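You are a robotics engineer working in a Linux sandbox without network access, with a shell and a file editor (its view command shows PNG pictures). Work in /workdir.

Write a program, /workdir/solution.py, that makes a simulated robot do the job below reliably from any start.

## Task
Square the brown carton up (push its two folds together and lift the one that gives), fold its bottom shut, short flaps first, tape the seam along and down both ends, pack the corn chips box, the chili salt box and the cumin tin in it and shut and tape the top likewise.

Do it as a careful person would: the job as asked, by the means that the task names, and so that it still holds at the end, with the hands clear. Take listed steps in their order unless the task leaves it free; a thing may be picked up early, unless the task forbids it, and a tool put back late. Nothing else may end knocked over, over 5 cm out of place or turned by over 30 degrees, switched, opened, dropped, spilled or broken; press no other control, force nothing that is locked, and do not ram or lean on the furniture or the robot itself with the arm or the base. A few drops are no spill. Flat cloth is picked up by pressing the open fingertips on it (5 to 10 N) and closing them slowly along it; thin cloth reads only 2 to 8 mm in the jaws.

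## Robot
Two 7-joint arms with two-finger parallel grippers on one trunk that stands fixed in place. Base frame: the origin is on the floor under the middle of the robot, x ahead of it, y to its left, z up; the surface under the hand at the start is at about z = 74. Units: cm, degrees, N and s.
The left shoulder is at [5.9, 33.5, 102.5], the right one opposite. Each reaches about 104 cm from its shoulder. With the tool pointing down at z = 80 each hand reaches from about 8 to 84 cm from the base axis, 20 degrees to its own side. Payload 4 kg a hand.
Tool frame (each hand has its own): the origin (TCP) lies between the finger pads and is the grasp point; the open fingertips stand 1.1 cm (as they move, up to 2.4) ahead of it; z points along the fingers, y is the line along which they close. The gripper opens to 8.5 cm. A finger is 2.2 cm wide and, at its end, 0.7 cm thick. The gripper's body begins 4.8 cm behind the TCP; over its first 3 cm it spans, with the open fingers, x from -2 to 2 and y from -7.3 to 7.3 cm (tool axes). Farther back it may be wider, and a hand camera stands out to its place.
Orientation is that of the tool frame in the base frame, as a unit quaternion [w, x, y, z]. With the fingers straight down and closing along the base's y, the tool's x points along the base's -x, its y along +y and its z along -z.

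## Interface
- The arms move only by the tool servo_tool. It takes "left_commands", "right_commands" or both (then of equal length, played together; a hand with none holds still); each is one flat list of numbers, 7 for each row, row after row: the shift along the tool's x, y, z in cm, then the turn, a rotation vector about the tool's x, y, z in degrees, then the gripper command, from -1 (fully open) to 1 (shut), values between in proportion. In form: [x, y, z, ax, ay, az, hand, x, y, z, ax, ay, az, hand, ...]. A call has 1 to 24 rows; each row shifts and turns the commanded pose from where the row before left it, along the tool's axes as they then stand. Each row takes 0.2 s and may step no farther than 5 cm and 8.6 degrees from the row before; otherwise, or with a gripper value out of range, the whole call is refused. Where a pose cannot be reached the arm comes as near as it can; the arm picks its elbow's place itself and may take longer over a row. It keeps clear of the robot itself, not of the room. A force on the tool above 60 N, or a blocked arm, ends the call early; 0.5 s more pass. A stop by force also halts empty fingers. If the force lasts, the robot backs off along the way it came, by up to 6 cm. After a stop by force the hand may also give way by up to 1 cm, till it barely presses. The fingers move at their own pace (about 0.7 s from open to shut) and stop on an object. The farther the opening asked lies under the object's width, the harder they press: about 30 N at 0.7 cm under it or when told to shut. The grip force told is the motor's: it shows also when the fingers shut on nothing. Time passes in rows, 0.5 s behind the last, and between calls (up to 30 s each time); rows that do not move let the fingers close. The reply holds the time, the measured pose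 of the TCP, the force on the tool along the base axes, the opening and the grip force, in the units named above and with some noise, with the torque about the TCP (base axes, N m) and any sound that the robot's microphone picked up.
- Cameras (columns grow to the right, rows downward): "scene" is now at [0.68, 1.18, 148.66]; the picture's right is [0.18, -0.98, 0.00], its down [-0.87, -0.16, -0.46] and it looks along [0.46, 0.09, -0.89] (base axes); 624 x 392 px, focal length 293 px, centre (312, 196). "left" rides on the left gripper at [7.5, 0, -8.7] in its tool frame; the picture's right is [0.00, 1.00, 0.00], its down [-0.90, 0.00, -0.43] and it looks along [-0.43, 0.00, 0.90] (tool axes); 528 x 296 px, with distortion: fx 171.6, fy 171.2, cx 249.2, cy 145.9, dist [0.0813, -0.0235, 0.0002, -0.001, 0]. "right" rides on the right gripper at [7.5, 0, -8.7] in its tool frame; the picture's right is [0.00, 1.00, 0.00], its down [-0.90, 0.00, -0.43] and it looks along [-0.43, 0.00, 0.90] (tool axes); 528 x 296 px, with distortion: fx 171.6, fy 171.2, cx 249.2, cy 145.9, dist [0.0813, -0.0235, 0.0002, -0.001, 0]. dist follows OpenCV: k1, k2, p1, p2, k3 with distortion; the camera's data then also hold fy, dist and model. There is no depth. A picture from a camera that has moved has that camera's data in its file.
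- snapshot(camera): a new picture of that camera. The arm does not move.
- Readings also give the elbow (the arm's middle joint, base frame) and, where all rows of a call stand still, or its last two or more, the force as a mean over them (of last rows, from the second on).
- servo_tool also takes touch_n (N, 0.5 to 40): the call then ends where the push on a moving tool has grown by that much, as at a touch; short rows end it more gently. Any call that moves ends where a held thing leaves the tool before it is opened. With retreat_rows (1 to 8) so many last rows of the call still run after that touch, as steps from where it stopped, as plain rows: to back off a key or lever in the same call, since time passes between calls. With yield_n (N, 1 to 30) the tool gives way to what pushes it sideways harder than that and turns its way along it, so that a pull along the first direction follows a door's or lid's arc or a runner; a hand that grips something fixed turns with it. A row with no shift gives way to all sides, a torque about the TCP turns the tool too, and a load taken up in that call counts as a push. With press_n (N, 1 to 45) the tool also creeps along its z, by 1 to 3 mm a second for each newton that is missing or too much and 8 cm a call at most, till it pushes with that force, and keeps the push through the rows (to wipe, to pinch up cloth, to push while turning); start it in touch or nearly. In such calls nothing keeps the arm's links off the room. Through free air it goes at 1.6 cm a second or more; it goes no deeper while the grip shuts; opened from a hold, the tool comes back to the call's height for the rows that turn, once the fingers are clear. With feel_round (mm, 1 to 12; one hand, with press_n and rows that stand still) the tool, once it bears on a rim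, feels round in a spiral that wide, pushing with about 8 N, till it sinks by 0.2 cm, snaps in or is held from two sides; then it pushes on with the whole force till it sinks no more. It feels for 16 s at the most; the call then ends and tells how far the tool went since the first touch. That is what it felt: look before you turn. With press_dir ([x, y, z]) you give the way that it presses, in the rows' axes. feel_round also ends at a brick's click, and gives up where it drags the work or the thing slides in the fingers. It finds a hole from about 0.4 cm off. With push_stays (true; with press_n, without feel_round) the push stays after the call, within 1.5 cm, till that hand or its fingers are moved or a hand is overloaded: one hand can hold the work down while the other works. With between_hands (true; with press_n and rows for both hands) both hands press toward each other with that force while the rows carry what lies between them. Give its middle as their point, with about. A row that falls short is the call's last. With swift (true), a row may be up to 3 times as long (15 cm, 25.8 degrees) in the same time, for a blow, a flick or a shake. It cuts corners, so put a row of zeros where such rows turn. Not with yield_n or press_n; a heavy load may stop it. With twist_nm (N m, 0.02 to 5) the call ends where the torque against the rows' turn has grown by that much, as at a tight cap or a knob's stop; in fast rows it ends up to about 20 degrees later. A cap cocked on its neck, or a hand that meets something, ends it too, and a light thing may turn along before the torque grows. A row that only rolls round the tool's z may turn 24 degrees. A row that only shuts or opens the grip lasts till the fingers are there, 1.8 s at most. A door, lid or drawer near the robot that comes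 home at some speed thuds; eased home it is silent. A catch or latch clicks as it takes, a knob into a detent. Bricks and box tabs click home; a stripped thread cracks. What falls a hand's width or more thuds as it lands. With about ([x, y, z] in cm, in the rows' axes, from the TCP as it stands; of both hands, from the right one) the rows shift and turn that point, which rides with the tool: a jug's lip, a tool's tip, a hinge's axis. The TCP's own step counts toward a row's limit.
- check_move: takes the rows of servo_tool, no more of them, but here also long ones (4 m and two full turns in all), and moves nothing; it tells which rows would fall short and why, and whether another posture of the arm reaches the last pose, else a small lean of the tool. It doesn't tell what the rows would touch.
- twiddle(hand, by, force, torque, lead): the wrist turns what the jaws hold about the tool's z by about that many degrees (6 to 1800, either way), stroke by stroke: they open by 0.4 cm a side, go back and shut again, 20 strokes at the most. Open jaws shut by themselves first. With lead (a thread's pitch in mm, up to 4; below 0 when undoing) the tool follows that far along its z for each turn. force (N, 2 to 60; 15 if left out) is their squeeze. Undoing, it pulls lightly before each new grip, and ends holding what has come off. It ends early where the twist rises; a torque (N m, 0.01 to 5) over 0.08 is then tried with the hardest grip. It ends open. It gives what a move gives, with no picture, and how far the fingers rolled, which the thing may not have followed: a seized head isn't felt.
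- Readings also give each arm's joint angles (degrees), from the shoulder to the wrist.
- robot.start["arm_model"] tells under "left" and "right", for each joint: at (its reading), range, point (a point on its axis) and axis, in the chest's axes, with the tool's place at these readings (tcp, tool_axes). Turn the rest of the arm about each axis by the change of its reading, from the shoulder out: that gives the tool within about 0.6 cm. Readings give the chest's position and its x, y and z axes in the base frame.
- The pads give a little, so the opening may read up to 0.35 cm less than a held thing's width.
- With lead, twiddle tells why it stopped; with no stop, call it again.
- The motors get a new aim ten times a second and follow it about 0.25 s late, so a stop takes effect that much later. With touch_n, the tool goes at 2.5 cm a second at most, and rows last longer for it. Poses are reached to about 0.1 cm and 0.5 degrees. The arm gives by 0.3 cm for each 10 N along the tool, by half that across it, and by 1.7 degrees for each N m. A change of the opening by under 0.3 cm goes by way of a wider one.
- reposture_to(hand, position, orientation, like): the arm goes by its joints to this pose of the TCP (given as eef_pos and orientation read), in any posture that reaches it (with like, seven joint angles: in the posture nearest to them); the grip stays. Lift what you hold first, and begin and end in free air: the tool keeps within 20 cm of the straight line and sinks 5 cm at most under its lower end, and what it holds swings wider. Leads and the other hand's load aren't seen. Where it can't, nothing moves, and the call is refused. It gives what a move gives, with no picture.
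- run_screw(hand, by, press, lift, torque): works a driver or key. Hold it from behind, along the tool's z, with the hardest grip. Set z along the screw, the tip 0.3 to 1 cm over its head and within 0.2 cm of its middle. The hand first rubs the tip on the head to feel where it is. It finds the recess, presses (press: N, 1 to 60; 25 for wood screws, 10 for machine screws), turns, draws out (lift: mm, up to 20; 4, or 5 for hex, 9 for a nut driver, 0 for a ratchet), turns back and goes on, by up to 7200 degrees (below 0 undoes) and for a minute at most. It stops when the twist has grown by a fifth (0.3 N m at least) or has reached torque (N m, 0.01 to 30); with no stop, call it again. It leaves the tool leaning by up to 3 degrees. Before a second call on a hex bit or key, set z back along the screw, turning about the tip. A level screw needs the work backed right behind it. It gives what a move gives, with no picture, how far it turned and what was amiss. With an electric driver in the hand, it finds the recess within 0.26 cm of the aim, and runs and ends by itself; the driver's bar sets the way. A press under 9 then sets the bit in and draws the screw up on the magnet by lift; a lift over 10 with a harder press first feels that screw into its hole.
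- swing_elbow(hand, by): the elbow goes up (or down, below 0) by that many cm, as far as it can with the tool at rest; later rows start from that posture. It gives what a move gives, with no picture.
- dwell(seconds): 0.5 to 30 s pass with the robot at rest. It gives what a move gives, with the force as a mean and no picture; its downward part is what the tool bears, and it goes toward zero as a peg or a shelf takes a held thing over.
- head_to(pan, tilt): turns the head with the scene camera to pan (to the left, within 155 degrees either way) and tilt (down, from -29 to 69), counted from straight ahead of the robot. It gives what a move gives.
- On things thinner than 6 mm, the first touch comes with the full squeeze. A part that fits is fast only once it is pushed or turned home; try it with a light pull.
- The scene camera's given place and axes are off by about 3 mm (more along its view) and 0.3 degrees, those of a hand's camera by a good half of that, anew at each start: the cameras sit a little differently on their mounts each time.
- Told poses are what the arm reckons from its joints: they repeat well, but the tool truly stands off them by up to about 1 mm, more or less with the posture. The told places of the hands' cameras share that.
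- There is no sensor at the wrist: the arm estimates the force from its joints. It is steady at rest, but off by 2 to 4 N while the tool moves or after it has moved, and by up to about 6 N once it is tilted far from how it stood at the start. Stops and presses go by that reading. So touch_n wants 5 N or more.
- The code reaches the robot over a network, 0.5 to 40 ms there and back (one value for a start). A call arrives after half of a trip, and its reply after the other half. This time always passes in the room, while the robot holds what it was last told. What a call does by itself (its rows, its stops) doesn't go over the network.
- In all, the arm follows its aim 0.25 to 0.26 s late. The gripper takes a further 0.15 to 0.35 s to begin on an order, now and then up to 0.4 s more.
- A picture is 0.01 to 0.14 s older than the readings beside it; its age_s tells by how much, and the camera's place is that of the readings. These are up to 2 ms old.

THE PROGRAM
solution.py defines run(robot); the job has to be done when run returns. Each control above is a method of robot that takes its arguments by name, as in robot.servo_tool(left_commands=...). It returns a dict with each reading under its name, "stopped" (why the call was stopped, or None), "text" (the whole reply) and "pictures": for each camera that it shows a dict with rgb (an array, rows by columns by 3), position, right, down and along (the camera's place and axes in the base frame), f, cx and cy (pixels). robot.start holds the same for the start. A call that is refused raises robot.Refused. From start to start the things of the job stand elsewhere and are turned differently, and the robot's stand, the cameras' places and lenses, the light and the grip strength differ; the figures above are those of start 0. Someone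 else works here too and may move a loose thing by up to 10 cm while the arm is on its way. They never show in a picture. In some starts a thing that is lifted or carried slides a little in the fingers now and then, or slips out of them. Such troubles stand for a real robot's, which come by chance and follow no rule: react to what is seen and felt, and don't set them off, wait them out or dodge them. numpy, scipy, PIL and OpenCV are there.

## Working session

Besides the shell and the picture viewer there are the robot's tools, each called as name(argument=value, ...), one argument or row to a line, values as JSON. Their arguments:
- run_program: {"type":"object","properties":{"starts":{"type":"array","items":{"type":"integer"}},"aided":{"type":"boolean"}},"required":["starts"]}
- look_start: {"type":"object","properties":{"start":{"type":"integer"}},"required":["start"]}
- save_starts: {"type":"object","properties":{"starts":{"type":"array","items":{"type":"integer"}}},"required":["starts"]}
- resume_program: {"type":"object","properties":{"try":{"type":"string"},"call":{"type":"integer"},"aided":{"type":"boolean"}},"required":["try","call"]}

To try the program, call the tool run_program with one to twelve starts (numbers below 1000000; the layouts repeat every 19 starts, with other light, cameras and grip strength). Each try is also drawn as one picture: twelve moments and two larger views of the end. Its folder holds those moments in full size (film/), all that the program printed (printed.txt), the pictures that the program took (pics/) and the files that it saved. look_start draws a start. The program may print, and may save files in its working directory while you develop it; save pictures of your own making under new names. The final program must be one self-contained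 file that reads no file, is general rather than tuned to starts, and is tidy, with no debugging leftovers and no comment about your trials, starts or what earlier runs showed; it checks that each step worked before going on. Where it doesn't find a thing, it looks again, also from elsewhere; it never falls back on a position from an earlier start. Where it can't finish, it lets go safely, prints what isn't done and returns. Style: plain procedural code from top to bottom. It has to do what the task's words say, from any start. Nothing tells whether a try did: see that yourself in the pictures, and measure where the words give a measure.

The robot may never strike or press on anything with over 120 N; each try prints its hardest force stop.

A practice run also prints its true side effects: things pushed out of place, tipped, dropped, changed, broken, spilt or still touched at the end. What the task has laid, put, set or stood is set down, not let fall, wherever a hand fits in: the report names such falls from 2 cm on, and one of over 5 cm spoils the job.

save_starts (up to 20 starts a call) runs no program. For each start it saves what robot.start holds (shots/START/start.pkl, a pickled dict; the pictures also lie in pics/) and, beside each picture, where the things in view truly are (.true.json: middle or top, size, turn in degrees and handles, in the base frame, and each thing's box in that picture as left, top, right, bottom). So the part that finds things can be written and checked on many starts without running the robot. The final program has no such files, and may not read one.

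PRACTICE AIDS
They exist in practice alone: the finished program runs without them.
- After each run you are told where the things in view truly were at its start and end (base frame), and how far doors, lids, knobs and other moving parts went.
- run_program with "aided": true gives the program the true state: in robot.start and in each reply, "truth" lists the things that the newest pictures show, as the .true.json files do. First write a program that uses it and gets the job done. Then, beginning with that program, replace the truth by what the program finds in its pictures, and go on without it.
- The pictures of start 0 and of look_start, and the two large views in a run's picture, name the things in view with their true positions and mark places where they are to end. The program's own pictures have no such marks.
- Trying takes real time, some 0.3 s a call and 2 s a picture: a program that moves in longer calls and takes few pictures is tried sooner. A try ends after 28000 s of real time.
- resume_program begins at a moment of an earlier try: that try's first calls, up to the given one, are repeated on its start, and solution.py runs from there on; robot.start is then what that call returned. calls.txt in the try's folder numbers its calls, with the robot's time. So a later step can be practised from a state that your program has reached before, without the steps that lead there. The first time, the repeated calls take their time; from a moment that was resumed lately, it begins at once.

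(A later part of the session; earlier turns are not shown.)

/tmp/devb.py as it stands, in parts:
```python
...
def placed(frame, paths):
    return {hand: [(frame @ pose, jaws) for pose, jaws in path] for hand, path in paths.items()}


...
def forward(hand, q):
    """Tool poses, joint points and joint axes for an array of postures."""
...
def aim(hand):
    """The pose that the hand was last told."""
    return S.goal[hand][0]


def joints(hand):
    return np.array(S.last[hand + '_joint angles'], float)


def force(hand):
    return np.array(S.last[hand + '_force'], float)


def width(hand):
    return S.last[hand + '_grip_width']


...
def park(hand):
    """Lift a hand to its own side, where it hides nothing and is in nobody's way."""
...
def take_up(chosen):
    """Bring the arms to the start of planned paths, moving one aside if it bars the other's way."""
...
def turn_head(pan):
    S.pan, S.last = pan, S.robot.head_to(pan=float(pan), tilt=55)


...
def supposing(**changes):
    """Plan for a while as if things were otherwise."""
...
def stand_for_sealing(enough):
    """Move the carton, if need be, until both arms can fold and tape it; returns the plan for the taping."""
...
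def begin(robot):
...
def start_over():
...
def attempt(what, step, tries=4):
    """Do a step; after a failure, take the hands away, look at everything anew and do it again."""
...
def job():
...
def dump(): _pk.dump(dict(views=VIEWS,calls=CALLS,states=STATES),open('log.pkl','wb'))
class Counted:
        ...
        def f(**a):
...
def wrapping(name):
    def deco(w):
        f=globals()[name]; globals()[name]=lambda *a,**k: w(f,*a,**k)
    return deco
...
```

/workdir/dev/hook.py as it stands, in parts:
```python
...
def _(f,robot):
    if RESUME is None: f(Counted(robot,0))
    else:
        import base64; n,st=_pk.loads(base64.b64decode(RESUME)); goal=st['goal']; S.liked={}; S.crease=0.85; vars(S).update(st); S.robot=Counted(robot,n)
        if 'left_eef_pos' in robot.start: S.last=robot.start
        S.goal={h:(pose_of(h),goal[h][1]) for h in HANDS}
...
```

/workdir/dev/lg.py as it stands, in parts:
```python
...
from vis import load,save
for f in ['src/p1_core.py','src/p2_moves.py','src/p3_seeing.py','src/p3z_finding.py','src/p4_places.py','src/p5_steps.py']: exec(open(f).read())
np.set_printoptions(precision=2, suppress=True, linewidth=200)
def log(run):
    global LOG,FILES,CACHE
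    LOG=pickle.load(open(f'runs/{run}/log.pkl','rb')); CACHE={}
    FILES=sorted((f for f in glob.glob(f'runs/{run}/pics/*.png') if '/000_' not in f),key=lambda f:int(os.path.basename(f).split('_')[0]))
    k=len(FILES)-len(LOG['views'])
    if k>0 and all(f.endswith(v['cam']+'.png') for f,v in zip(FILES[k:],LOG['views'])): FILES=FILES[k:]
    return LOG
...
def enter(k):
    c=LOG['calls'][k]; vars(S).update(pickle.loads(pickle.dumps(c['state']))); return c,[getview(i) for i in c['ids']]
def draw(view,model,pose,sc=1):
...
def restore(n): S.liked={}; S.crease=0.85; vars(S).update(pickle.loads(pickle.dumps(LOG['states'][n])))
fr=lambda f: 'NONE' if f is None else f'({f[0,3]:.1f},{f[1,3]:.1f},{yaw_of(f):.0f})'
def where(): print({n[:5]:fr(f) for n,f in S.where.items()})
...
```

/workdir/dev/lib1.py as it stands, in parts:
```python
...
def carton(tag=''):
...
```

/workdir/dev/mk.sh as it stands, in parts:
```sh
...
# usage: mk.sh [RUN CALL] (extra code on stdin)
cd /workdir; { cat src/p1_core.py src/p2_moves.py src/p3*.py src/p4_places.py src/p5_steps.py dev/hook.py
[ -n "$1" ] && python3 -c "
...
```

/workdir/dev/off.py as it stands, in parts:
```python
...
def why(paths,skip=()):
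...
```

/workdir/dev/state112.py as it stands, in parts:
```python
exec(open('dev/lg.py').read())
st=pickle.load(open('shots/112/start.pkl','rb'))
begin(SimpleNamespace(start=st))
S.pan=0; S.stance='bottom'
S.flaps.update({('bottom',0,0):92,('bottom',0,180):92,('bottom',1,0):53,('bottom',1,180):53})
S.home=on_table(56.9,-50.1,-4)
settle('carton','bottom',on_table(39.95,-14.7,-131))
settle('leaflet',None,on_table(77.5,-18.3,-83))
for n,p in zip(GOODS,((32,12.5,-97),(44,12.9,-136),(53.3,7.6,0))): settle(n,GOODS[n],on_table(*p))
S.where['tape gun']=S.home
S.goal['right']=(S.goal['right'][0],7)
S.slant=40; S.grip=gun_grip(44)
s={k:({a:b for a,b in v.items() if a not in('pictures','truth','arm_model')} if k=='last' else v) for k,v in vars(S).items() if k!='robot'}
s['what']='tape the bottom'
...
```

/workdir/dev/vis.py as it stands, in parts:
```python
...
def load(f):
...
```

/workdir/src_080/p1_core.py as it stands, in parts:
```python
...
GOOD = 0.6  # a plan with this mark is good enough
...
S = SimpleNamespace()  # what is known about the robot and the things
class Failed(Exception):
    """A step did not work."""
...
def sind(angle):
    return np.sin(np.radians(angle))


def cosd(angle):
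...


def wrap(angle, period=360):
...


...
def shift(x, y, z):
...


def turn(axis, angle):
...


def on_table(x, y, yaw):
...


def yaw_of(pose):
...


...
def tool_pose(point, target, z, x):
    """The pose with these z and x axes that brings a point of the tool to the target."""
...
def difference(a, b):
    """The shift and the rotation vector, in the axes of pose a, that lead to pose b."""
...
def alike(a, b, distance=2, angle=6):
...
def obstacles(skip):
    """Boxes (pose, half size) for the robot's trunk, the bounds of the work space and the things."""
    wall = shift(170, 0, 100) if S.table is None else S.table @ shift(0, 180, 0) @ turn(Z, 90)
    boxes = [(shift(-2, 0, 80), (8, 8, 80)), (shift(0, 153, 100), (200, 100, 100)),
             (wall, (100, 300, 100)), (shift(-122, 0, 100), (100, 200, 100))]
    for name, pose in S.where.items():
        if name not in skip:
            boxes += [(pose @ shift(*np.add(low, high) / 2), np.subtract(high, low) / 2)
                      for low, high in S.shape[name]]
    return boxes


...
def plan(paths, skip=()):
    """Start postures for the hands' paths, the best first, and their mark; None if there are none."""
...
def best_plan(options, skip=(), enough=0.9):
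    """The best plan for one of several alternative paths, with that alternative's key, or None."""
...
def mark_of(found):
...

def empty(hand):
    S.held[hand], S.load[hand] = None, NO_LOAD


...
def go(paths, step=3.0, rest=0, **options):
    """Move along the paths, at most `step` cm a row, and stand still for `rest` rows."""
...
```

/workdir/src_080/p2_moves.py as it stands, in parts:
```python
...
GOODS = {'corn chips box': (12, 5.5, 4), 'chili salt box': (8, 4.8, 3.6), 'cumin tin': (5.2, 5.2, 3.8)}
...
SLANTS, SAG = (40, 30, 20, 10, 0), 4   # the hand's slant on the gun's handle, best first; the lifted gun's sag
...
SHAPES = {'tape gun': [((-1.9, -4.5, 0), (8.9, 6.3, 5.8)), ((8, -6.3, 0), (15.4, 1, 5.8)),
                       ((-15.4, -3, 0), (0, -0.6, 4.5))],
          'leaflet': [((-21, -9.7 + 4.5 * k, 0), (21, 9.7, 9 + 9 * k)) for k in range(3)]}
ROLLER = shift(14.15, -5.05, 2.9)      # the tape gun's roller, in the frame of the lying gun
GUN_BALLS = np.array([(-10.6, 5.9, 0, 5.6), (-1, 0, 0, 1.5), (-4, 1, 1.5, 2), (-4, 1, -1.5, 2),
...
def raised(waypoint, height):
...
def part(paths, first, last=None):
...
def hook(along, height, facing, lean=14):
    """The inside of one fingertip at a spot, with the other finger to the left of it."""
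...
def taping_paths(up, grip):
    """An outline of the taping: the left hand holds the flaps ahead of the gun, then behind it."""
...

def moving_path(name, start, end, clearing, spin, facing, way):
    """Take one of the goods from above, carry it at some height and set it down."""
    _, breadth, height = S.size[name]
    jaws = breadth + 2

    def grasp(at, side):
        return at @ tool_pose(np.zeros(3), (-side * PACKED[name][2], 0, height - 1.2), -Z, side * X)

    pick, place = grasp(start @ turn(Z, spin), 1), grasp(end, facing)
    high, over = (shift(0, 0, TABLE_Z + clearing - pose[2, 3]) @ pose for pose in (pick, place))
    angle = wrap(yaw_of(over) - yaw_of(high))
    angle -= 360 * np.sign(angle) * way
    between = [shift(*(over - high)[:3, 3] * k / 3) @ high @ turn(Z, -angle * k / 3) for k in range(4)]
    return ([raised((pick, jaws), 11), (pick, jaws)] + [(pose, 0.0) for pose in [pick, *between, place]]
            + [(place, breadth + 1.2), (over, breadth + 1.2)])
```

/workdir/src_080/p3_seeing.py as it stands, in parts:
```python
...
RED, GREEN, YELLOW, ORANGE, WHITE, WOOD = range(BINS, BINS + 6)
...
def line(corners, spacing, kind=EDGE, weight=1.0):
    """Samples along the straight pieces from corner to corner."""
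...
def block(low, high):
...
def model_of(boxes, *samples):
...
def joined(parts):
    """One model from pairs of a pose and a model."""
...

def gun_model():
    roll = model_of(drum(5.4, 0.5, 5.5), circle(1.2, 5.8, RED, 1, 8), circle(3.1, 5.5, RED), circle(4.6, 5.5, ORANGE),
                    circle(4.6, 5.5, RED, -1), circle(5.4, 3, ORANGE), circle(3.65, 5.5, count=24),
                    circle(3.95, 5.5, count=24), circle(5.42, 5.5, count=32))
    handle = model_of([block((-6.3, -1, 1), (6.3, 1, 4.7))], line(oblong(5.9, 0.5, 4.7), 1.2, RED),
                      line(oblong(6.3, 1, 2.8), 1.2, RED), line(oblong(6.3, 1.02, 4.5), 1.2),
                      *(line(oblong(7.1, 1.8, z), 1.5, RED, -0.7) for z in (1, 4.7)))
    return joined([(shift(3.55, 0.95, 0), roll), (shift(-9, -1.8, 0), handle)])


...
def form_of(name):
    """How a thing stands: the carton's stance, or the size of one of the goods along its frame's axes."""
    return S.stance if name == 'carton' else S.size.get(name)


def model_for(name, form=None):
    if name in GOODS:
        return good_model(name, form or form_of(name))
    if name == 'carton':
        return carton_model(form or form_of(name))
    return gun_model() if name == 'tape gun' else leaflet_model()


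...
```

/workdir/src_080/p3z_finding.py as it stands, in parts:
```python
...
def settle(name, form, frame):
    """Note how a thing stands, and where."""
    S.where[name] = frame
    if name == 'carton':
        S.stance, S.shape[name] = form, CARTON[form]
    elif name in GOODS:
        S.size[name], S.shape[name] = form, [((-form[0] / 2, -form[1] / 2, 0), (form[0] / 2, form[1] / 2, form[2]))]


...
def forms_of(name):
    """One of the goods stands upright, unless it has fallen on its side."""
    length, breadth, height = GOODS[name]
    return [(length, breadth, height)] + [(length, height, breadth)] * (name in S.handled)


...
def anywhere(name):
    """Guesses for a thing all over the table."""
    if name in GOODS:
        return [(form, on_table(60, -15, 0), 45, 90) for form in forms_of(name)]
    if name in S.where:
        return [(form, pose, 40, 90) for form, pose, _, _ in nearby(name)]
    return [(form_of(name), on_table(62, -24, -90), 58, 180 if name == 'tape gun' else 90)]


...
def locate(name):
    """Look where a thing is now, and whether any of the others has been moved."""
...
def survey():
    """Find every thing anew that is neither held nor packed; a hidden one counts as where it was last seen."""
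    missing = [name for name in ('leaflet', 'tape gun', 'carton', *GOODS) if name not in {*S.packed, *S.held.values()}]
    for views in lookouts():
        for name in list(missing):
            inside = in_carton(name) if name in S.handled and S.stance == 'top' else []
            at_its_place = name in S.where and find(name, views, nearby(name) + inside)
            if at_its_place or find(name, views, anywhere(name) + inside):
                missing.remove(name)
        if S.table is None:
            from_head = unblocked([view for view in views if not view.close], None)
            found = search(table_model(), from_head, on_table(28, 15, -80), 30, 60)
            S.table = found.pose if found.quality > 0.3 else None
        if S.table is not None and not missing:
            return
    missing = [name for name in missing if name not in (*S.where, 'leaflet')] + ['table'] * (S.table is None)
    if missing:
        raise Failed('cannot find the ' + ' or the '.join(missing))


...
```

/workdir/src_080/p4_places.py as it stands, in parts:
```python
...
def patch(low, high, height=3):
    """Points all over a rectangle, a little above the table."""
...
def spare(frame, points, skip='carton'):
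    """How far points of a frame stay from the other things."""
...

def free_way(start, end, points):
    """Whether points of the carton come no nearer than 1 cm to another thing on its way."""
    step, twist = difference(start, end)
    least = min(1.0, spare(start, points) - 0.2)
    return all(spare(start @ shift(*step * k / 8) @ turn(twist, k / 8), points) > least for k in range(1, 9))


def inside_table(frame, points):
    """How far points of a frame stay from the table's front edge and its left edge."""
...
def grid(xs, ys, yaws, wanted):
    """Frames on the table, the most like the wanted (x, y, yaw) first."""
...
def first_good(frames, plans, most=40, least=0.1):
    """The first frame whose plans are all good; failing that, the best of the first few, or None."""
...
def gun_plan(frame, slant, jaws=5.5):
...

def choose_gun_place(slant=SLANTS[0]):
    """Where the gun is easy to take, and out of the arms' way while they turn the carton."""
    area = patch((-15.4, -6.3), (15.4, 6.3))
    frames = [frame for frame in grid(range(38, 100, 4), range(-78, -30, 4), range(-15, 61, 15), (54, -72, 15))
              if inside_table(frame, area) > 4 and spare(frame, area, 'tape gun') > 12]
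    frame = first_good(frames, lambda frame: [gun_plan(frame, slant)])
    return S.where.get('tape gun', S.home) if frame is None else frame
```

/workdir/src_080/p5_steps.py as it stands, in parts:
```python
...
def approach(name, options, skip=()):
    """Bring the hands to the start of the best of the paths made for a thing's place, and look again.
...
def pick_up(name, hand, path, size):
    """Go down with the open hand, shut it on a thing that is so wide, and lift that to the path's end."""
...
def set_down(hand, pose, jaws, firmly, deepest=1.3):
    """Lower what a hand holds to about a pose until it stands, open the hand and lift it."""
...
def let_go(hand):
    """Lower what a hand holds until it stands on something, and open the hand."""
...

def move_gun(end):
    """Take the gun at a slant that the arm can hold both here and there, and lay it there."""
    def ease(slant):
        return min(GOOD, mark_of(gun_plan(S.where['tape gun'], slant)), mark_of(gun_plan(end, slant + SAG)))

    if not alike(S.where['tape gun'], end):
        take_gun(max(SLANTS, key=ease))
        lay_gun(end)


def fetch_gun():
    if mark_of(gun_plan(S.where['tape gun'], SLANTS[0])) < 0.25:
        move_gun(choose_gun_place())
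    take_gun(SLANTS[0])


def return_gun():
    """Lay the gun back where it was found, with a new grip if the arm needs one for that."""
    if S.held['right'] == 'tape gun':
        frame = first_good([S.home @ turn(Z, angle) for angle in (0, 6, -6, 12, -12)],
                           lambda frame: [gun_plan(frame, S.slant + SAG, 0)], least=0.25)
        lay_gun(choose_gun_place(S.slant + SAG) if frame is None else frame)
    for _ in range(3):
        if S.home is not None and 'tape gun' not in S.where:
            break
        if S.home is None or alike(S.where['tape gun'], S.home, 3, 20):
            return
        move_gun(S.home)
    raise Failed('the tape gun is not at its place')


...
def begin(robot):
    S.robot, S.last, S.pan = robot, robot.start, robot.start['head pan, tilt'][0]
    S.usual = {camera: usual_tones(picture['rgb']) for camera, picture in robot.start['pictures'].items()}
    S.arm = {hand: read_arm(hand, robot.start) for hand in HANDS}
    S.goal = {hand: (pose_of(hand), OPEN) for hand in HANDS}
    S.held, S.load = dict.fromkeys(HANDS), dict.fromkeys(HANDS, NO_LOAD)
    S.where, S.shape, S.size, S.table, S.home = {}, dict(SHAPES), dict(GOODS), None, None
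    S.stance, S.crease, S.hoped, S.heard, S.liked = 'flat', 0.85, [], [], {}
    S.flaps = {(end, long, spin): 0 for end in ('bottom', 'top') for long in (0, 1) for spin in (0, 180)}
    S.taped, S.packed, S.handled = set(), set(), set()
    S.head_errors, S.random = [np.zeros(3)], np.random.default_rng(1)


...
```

```bash
cd /workdir; python3 - <<'E'
import re
def sub(f,a,b,n=1):
    s=open(f).read(); assert s.count(a)>=1,(f,a); 
    if n==1: assert s.count(a)==1,(f,a,s.count(a))
    open(f,'w').write(s.replace(a,b))
p1,p2,p3,pz,p4,p5=['src/'+x for x in('p1_core.py','p2_moves.py','p3_seeing.py','p3z_finding.py','p4_places.py','p5_steps.py')]
sub(p1,"np.subtract(high, low) / 2)\n                      for low","abs(np.subtract(high, low)) / 2)\n                      for low")
sub(p1,"""            empty(hand)
            raise Failed(f'the {name} has slipped""","""            empty(hand)
            S.doubtful.add(name)
            raise Failed(f'the {name} has slipped""")
sub(p2,'''    angle = wrap(yaw_of(over) - yaw_of(high))
    angle -= 360 * np.sign(angle) * way
    between = [shift(*(over - high)[:3, 3] * k / 3) @ high @ turn(Z, -angle * k / 3) for k in range(4)]
    return ([raised((pick, jaws), 11), (pick, jaws)] + [(pose, 0.0) for pose in [pick, *between, place]]
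''','''    return ([raised((pick, jaws), 11), (pick, jaws)] + [(pose, 0.0) for pose in [pick, *across(high, over, way), place]]
''')
sub(p2,'''def moving_path(name''','''def across(start, end, way):
    """Four poses from one downward pose to another, turning the short way round (0) or the long one (1)."""
    angle = wrap(yaw_of(end) - yaw_of(start))
    angle -= 360 * np.sign(angle) * way
    return [shift(*(end - start)[:3, 3] * k / 3) @ start @ turn(Z, -angle * k / 3) for k in range(4)]


def hanging_path(start, swing, end, slant, facing, way):
    """Lift the gun by its handle's end till it hangs, and lay it down nose first, right side up.

    It is first swung clear of what it lies against. Held lightly, it pivots between the fingers.
    """
    def hold(frame, x, height, slant, facing):
        return frame @ tool_pose(np.zeros(3), (x, 0, height), X * sind(slant) - Z * cosd(slant), facing * X)

    start, end = start @ shift(BUTT, -1.8 * S.face, 0), end @ shift(BUTT, -1.8, 0)
    clear, laid = start @ turn(Z, swing), facing * S.face
    pick = hold(start, 0, 3, slant, facing)
    arc = [hold(end, 28.4 * (1 - cosd(angle)), 3 + 26.5 * sind(angle), 40, laid) for angle in range(75, -1, -15)]
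    poses = [hold(clear, 0, 4, slant, facing),
             *across(hold(clear, 0, 33, 0, facing), hold(end, 24, 33, 0, laid), way), hold(end, 24, 33, 40, laid), *arc]
    return ([raised((pick, 5.5), 9), (pick, 5.5), (pick, 0.0)] + [(pose, 1.75) for pose in poses]
            + [raised((arc[-1], 5.5), 12)])


def moving_path(name''')
sub(p2,'''ROLLER = shift(''','''BUTT = -13                             # where the gun is held to let it hang, along the lying gun
ROLLER = shift(''')
sub(p3,'''def gun_model():
''','''def gun_model(face=1):
    """The gun as it lies on its side plate (face 1), or with that plate up (-1)."""
''')
sub(p3,'''    return joined([(shift(3.55, 0.95, 0), roll), (shift(-9, -1.8, 0), handle)])
''','''    if face > 0:
        return joined([(shift(3.55, 0.95, 0), roll), (shift(-9, -1.8, 0), handle)])
    rim = [(x, y, 5.8) for x, y in ((-4.3, 3.3), (-4.3, -2.3), (7, -2.3), (15.2, 4.5), (14.5, 6.2), (-4.3, 3.3))]
    plate = model_of([block((-4.3, -2.3, 5.6), (8.5, 4, 5.8))], line(rim, 1.0),
                     *(line([(-3, y, 5.8), (7, y, 5.8)], 1.2, kind, -0.7) for y in (-1, 2) for kind in (RED, ORANGE)))
    return joined([(shift(0, 0, -0.2) @ turn(Y, -4) @ pose, part) for pose, part in (
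        (shift(3.55, -0.95, 0), roll), (shift(-9, 1.8, 0), handle), (np.eye(4), plate))])
''')
sub(p3,'''    """How a thing stands: the carton's stance, or the size of one of the goods along its frame's axes."""
    return S.stance if name == 'carton' else S.size.get(name)
''','''    """How a thing stands: the carton's stance, the gun's face, or the size of one of the goods along its frame."""
    return {'carton': S.stance, 'tape gun': S.face, **S.size}.get(name)
''')
sub(p3,"return gun_model() if name == 'tape gun'","return gun_model(form or S.face) if name == 'tape gun'")
sub(pz,'''    elif name in GOODS:
        S.size[name]''','''    elif name == 'tape gun':
        S.face, S.shape[name] = form, np.multiply(SHAPES[name], (1, form, 1))
    elif name in GOODS:
        S.size[name]''')
sub(pz,'''    """One of the goods stands upright, unless it has fallen on its side."""
    length, breadth, height = GOODS[name]
    return [(length, breadth, height)] + [(length, height, breadth)] * (name in S.handled)
''','''    """A thing stands as it did, unless it may have fallen over."""
    if name not in S.doubtful:
        return [form_of(name)]
    if name == 'tape gun':
        return [1, -1]
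    length, breadth, height = GOODS[name]
    return [(length, breadth, height), (length, height, breadth)]
''')
sub(pz,'''    if name in GOODS:
        return [(form, S.where[name], 13, 90) for form in forms_of(name)]
    return [(form, pose, 13, 30) for form, pose in [(form_of(name), S.where[name])] + S.hoped * (name == 'carton')]
''','''    places = [(form, S.where[name]) for form in forms_of(name)] + S.hoped * (name == 'carton')
    return [(form, pose, 13, 90 if name in GOODS else 30) for form, pose in places]
''')
sub(pz,"    return [(form_of(name), on_table(62, -24, -90), 58, 180 if name == 'tape gun' else 90)]","    return [(form, on_table(62, -24, -90), 58, 180 if name == 'tape gun' else 90) for form in forms_of(name)]")
sub(pz,"if name in S.handled and S.stance == 'top'","if name in GOODS and name in S.doubtful and S.stance == 'top'")
sub(p5,"S.handled","S.doubtful",0)
sub(p5,"    S.stance, S.crease, S.hoped, S.heard, S.liked = 'flat', 0.85, [], [], {}","    S.stance, S.face, S.crease, S.hoped, S.heard, S.liked = 'flat', 1, 0.85, [], [], {}")
sub(p4,'''def free_way(start, end, points):
    """Whether points of the carton come no nearer than 1 cm to another thing on its way."""
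    step, twist = difference(start, end)
    least = min(1.0, spare(start, points) - 0.2)
    return all(spare(start @ shift(*step * k / 8) @ turn(twist, k / 8), points) > least for k in range(1, 9))
''','''def free_way(start, end, points, name='carton', room=1.0):
    """Whether points of a thing stay so far from the other things on its way, or as far as they are at first."""
    step, twist = difference(start, end)
    least = min(room, spare(start, points, name) - 0.2)
    return all(spare(start @ shift(*step * k / 8) @ turn(twist, k / 8), points, name) > least for k in range(1, 9))
''')
sub(p4,'''def choose_gun_place(slant=SLANTS[0]):
    """Where the gun is easy to take, and out of the arms' way while they turn the carton."""
    area = patch((-15.4, -6.3), (15.4, 6.3))
    frames = [frame for frame in grid(range(38, 100, 4), range(-78, -30, 4), range(-15, 61, 15), (54, -72, 15))
              if inside_table(frame, area) > 4 and spare(frame, area, 'tape gun') > 12]
    frame = first_good(frames, lambda frame: [gun_plan(frame, slant)])
    return S.where.get('tape gun', S.home) if frame is None else frame
''','''def gun_area():
    return patch((-15.4, -6.3), (15.4, 6.3))


def gun_places():
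    """Frames where the gun is out of the arms' way while they turn the carton."""
    area = gun_area()
    return [frame for frame in grid(range(38, 100, 4), range(-78, -30, 4), range(-15, 61, 15), (54, -72, 15))
            if inside_table(frame, area) > 4 and spare(frame, area, 'tape gun') > 12]


def choose_gun_place(slant=SLANTS[0]):
    frame = first_good(gun_places(), lambda frame: [gun_plan(frame, slant)])
    return S.where.get('tape gun', S.home) if frame is None else frame


def hanging_options(start, end):
    def room(swing):
        return min(2.5, spare(start @ shift(BUTT, 0, 0) @ turn(Z, swing) @ shift(-BUTT, 0, 0), gun_area(), 'tape gun'))

    swing = max((0, 10, -10, 20, -20, 30, -30), key=room)
    return {(slant, facing, way): {'right': hanging_path(start, swing, end, slant, facing, way)}
            for slant, facing in ((0, 1), (0, -1), (30, 1), (-30, -1), (55, 1), (-50, -1)) for way in (0, 1)}


def choose_hanging_place():
    """Where the gun can be brought as it hangs from the hand, and is then easy to take."""
    start = S.where['tape gun']
    keys = [key for key, paths in hanging_options(start, start).items() if plan(part(paths, 0, 5), ['tape gun'])]

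    def plans(frame):
        yield gun_plan(frame, SLANTS[0])
        options = hanging_options(start, frame)
        yield best_plan({key: options[key] for key in keys}, ['tape gun'], GOOD)

    return first_good((frame for frame in gun_places()
                       if free_way(start @ shift(BUTT, 0, 0), frame @ shift(11, 0, 0), [6 * Z], 'tape gun', 10)),
                      plans, 20, 0)
''')
sub(p5,'''def move_gun(end):
''','''def right_gun():
    """Lay the gun right side up at a good place, if it lies on its other side or where its handle cannot be had."""
    if S.face > 0 and any(gun_plan(S.where['tape gun'], slant) for slant in SLANTS):
        return
    end = choose_hanging_place()
    if end is None:
        raise Failed('the tape gun lies out of reach')
    path = approach('tape gun', lambda frame: hanging_options(frame, end))['right']
    pick_up('tape gun', 'right', path[:3], 2.2)
    try:
        go({'right': path[3:-2]}, 0.8)
        set_down('right', path[-2][0], 5.5, 6)
    finally:
        if S.held['right']:
            let_go('right')
    settle('tape gun', 1, end)
    locate('tape gun')


def move_gun(end):
''')
sub(p5,'''    if not alike(S.where['tape gun'], end):
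        take_gun''','''    right_gun()
    if not alike(S.where['tape gun'], end):
        take_gun''')
sub(p5,'''def fetch_gun():
''','''def fetch_gun():
    right_gun()
''')
sub(p5,"if S.home is None or alike(S.where['tape gun'], S.home, 3, 20):","if S.home is None or S.face > 0 and alike(S.where['tape gun'], S.home, 3, 20):")
sub('dev/hook.py',"S.crease=0.85; vars(S).update(st);","S.crease=0.85; S.face=1; S.doubtful=set(st.get('handled',())); vars(S).update(st);")
sub('dev/lg.py',"S.crease=0.85; vars","S.crease=0.85; S.face=1; S.doubtful=set(); vars")
sub('dev/lg.py',"c=LOG['calls'][k]; vars(S)","c=LOG['calls'][k]; S.face=1; S.doubtful=set(); vars(S)")
sub('dev/state112.py',"S.where['tape gun']=S.home","S.doubtful={'tape gun'}")
E
python3 dev/state112.py; cat > /tmp/t.py <<'E'
exec(open('dev/lg.py').read())
LOG=pickle.load(open('runs/081_start112/log.pkl','rb')); restore(208); S.table=on_table(27,24,-90)
settle('tape gun',-1,on_table(71.3,-43.1,-14))
t=time.time(); e=choose_hanging_place(); print(fr(e),time.time()-t)
for k,p in hanging_options(S.where['tape gun'],e).items(): print(k,mark_of(plan(p,['tape gun'])),why(p,['tape gun']))
E
OMP_NUM_THREADS=1 python3 /tmp/t.py; grep -n CORNERS= dev/off.py | cut -c1-400
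```

```text
(50.0,-66.0,30) 12.512768983840942
(0, 1, 0) 0.9315879142756264 r: m9 j6=108@37/65 room1.2@4 ball10table err0.1 step9
(0, 1, 1) 0 r: m-4 j7=-179@19/86 room0.3@3 ball3box err0.1 step9
(0, -1, 0) 0.9280676996770088 r: m9 j6=-108@37/65 room1.2@4 ball10table err0.1 step9
(0, -1, 1) 0 r: m-4 j7=-179@19/86 room-0.0@3 ball3box err0.1 step9
(30, 1, 0) 0.6046715924719064 r: m10 j6=107@37/65 room1.4@4 ball10table err0.2 step9
(30, 1, 1) 0 r: m-8 j7=-183@19/86 room0.3@5 ball8box err0.3 step11
(-30, -1, 0) 0.1344626400109994 r: m9 j6=-108@0/65 room0.5@4 ball9box err0.1 step9
(-30, -1, 1) 0 r: m-20 j7=-195@19/86 room0.5@4 ball9box err0.3 step9
(55, 1, 0) 0 r: m-1 j6=118@19/65 room-6.0@7 ball9box err0.4 step11
(55, 1, 1) 0 r: m-7 j7=-182@19/86 room-6.5@0 ball6box err0.5 step11
(-50, -1, 0) 0 r:nostart
(-50, -1, 1) 0 r:nostart
38:CORNERS={0:(22,22),1:(31,16),2:(21,12),3:(27,22),4:(21,22),5:(21,22),6:(21,22),7:(26,27),8:(26,22),9:(26,22),10:(21,2),11:(21,27),12:(26,27),13:(21,22),14:(27,22),15:(21,22),16:(21,22),17:(22,22),18:(31,12)}
```

```bash
cd /workdir; cat > dev/tell.py <<'E'
def tell(s):
    r=S.robot.snapshot(camera='scene'); t=[(t['centre'],t['yaw'],t.get('tilt')) for t in r['truth'] if 'gun' in t['name']]
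    print(s,f'#{S.robot.n}','w',width('right'),'g',S.last['right_gripper_force'],'F',force('right'),t,S.heard); S.heard=[]
E
cat dev/tell.py - <<'E' | dev/mk.sh 081_start112 208
_go=go
def go(paths,*a,**k):
    if len(paths.get('right',[]))>9 and S.held['right']:
        for i,w in enumerate(paths['right']): _go({'right':[w]},*a,**k); tell(i)
    else: _go(paths,*a,**k)
def run(robot):
    begin(robot); VERBOSE[0]=1
    try:
        start_over(); print(S.face,S.where['tape gun'][:2,3],yaw_of(S.where['tape gun']))
        right_gun(); tell('end')
    finally: dump()
E
```

```text
(no output)
```

resume_program(
  try="081_start112",
  call=208,
  aided=true,
)

```text
start 112: the program ran to its end; ended at 532 s after 48 calls; force stops 0; side effects: none; picture: runs/085_start112/film.png
truly, at the start (base frame, cm): brown carton middle [35.5, -10.8, 74.2], turned -85.0 degrees; corn chips box middle [32.0, 12.5, 76.0], turned -97.0 degrees; brown carton inside top [31.1, -11.2, 81.8], turned -85.0 degrees; chili salt box middle [44.0, 12.9, 75.8], turned -136.0 degrees; cumin tin middle [53.3, 7.6, 75.9], turned 12.0 degrees; brown carton back top flap middle [45.6, -25.0, 75.1], turned to 0.0 degrees (shut 90.0, open 0.0); brown carton back wall middle [36.7, -25.7, 75.1], turned to 178.0 degrees (shut 90.0, open 0.0); brown carton front top flap middle [44.4, -10.1, 74.2], turned to 0.0 degrees (shut 90.0, open 0.0); brown carton left top flap middle [43.7, -6.6, 74.8], turned to 0.0 degrees (shut 90.0, open 0.0); carton leaflet middle [77.5, -18.3, 87.3], turned -83.0 degrees; brown carton left wall middle [35.3, -7.3, 74.8], turned to 2.0 degrees (shut 90.0, open 0.0); brown carton back bottom flap middle [27.9, -26.5, 75.1], turned to 0.0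 degrees (shut 90.0, open 0.0); brown carton front bottom flap middle [26.7, -11.5, 74.2], turned to 0.0 degrees (shut 90.0, open 0.0); brown carton left bottom flap middle [26.8, -8.0, 74.8], turned to 0.0 degrees (shut 90.0, open 0.0); red tape gun middle [56.9, -50.1, 76.9], turned -4.0 degrees
truly, at the end (base frame, cm): brown carton middle [34.3, -9.5, 86.6], turned -131.0 degrees; corn chips box middle [32.0, 12.5, 76.0], turned -97.0 degrees; chili salt box middle [44.0, 12.9, 75.8], turned -136.0 degrees; cumin tin middle [53.3, 7.6, 75.9], turned 12.0 degrees; red tape gun middle [51.4, -65.6, 76.9], turned 30.0 degrees
truly, parts that move: brown carton back top flap turns from 90 (shut) to 0 (open) degrees: 0 at the start, 0 to 0.7 on the way, 0.7 at the end; brown carton back wall turns from 90 (shut) to 0 (open) degrees: 178 at the start, 91.4 to 178 on the way, 91.4 at the end; brown carton front top flap turns from 90 (shut) to 0 (open) degrees: 0 at the start, 0 to 1.2 on the way, 1.2 at the end; brown carton left top flap turns from 90 (shut) to 0 (open) degrees: 0 at the start, 0 to 0 on the way, -0 at the end; brown carton left wall turns from 90 (shut) to 0 (open) degrees: 2 at the start, 2 to 88.6 on the way, 88.6 at the end; brown carton back bottom flap turns from 90 (shut) to 0 (open) degrees: 0 at the start, 0 to 53.3 on the way, 53.3 at the end; brown carton front bottom flap turns from 90 (shut) to 0 (open) degrees: 0 at the start, 0 to 53.3 on the way, 53.3 at the end; brown carton left bottom flap turns from 90 (shut) to 0 (open) degrees: 0 at the start, 0 to 91.9 on the way, 91.9 at the end
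   see leaflet c0 #214  q0.62 s219 
   see tape gun c1 #214 -1 q0.32 s395 
   see carton c2 #214 bottom q0.50 s624 err [ 0.3 -0.2] -1
   see corn chips box c3 #214  q0.34 s416 err [-0.3  0.1] 1
   see chili salt box c4 #214  q0.37 s254 err [-0.2 -0.1] -1
   see cumin tin c5 #214  q0.50 s217 err [0.2 0.3] 0
-1 [ 71.3 -42.6] -12.241442089388256
   see tape gun c6 #220 -1 q0.58 s102 err [ 0.4 -0.2] -0
0 #225 w 2.21 g 12.4 F [-0.7 -0.9  0.2] [([67.4, -48.5, 76.9], -44.0, 180)] []
1 #228 w 2.21 g 11.8 F [-2.   0.  -4.8] [([59.6, -40.5, 91.9], -29.0, 93)] []
2 #230 w 2.21 g 11.9 F [-2.7 -1.  -4. ] [([58.6, -48.1, 91.9], -68.0, 94)] []
3 #232 w 2.21 g 12.1 F [-2.3  0.  -3.6] [([58.1, -54.9, 91.7], -105.0, 93)] []
4 #234 w 2.21 g 11.9 F [-2.3 -0.3 -4.4] [([58.5, -61.4, 91.8], -137.0, 93)] []
5 #236 w 2.21 g 12.3 F [-0.4 -0.7 -5.3] [([63.3, -58.7, 92.3], 28.0, 75)] []
6 #238 w 2.23 g 11.9 F [-0.8 -0.7  3.4] [([61.8, -59.9, 88.8], 25.0, 70)] []
7 #240 w 2.21 g 12.0 F [ 0.3  0.4 -1.1] [([58.6, -61.3, 87.5], 29.0, 54)] []
8 #242 w 2.21 g 12.8 F [-1.2 -0.7 -1.4] [([55.7, -63.0, 85.5], 29.0, 39)] []
9 #244 w 2.21 g 12.5 F [ 0.2  0.  -2.5] [([53.4, -64.3, 82.7], 29.0, 25)] []
10 #246 w 2.21 g 12.4 F [ 0.3 -0.4  0. ] [([51.9, -65.2, 79.4], 29.0, 10)] []
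   see tape gun c7 #255 1 q0.50 s442 err [0.3 0.1] 0
end #256 w 5.47 g 0.1 F [-0.8  0.  -1.3] [([51.4, -65.6, 76.9], 30.0, 0)] []
```

View /workdir/runs/085_start112/film.png

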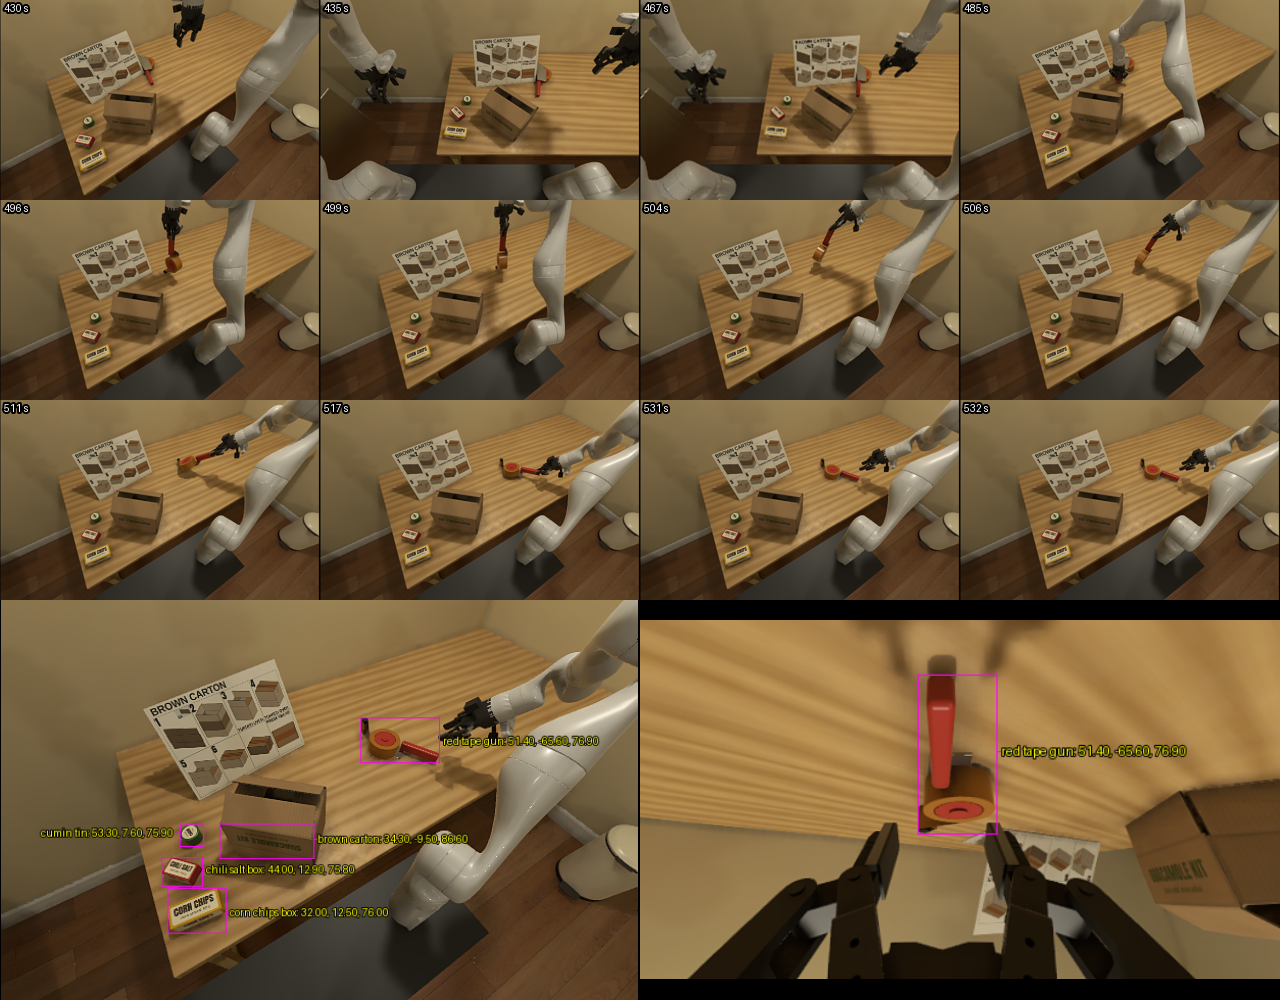

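```bash
cd /workdir; sed -i 's/^BUTT = -13     /BUTT = -11.7   /; s/hold(end, 28.4 \* (1 - cosd(angle)), 3 + 26.5 \* sind(angle)/hold(end, 28 * (1 - cosd(angle)), 3 + 27 * sind(angle)/' src/p2_moves.py; grep -n "BUTT =\|arc = " src/p2_moves.py
cat > dev/drops.py <<'E'
DROP=[None]; RNG=np.random.default_rng(); _rep=reposture
def drop():
    p=aim('right')[:3,3]; S.held['right']=None; go({'right':[(aim('right'),4.5)]},rest=8); empty('right'); S.doubtful.add('tape gun'); S.goal['right']=(aim('right'),4.5); DROP[0]=None
    print(f'\nDROP #{S.robot.n} at',p,end=' '); raise Failed('dropped')
def reposture(hand,pose,q):
    if DROP[0] is not None and hand=='right' and S.held['right']:
        DROP[0]-=1
        if DROP[0]<=0:
            q=q+(q-joints(hand))*DROP[0]; _rep(hand,forward(hand,q)[0],q); drop()
    _rep(hand,pose,q)
@wrapping('right_gun')
def _(f):
    n=S.robot.n; f()
    if S.robot.n>n: print('<righted>',end=' ')
def cycle(k):
    with supposing(liked=stand_for_sealing(0.1).starts[0]): fetch_gun()
    paths=placed(S.where['carton'],taping_paths(S.stance,S.grip))
    try:
        if k%2==0:
            DROP[0]=RNG.uniform(0.5,3); take_up(plan(paths,['carton']))
        else:
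            take_up(plan(part(paths,-1),['carton'])); DROP[0]=RNG.uniform(0,2); c=gun_plan(choose_gun_place(S.slant+SAG),S.slant+SAG,0); take_up(c)
        drop()
    except Failed as e: print(e,end=' ')
    park('right'); park('left'); turn_head(-30); t=[t for t in S.robot.snapshot(camera='scene')['truth'] if 'gun' in t['name']]
    print('landed',[(t['centre'],t['yaw'],t.get('tilt')) for t in t])
    start_over(); f=S.where['tape gun']; print('   seen',S.face,f[:2,3],round(yaw_of(f)))
def run(robot):
    begin(robot)
    for s in job()[:5]:
        if not attempt(*s): return
    for k in range(6):
        if not attempt('c y',partial(cycle,k),2): return
    attempt('put the tape gun back',return_gun,2)
E
dev/mk.sh < dev/drops.py
```

```text
21:BUTT = -11.7                           # where the gun is held to let it hang, along the lying gun
219:    arc = [hold(end, 28 * (1 - cosd(angle)), 3 + 27 * sind(angle), 40, laid) for angle in range(75, -1, -15)]
```

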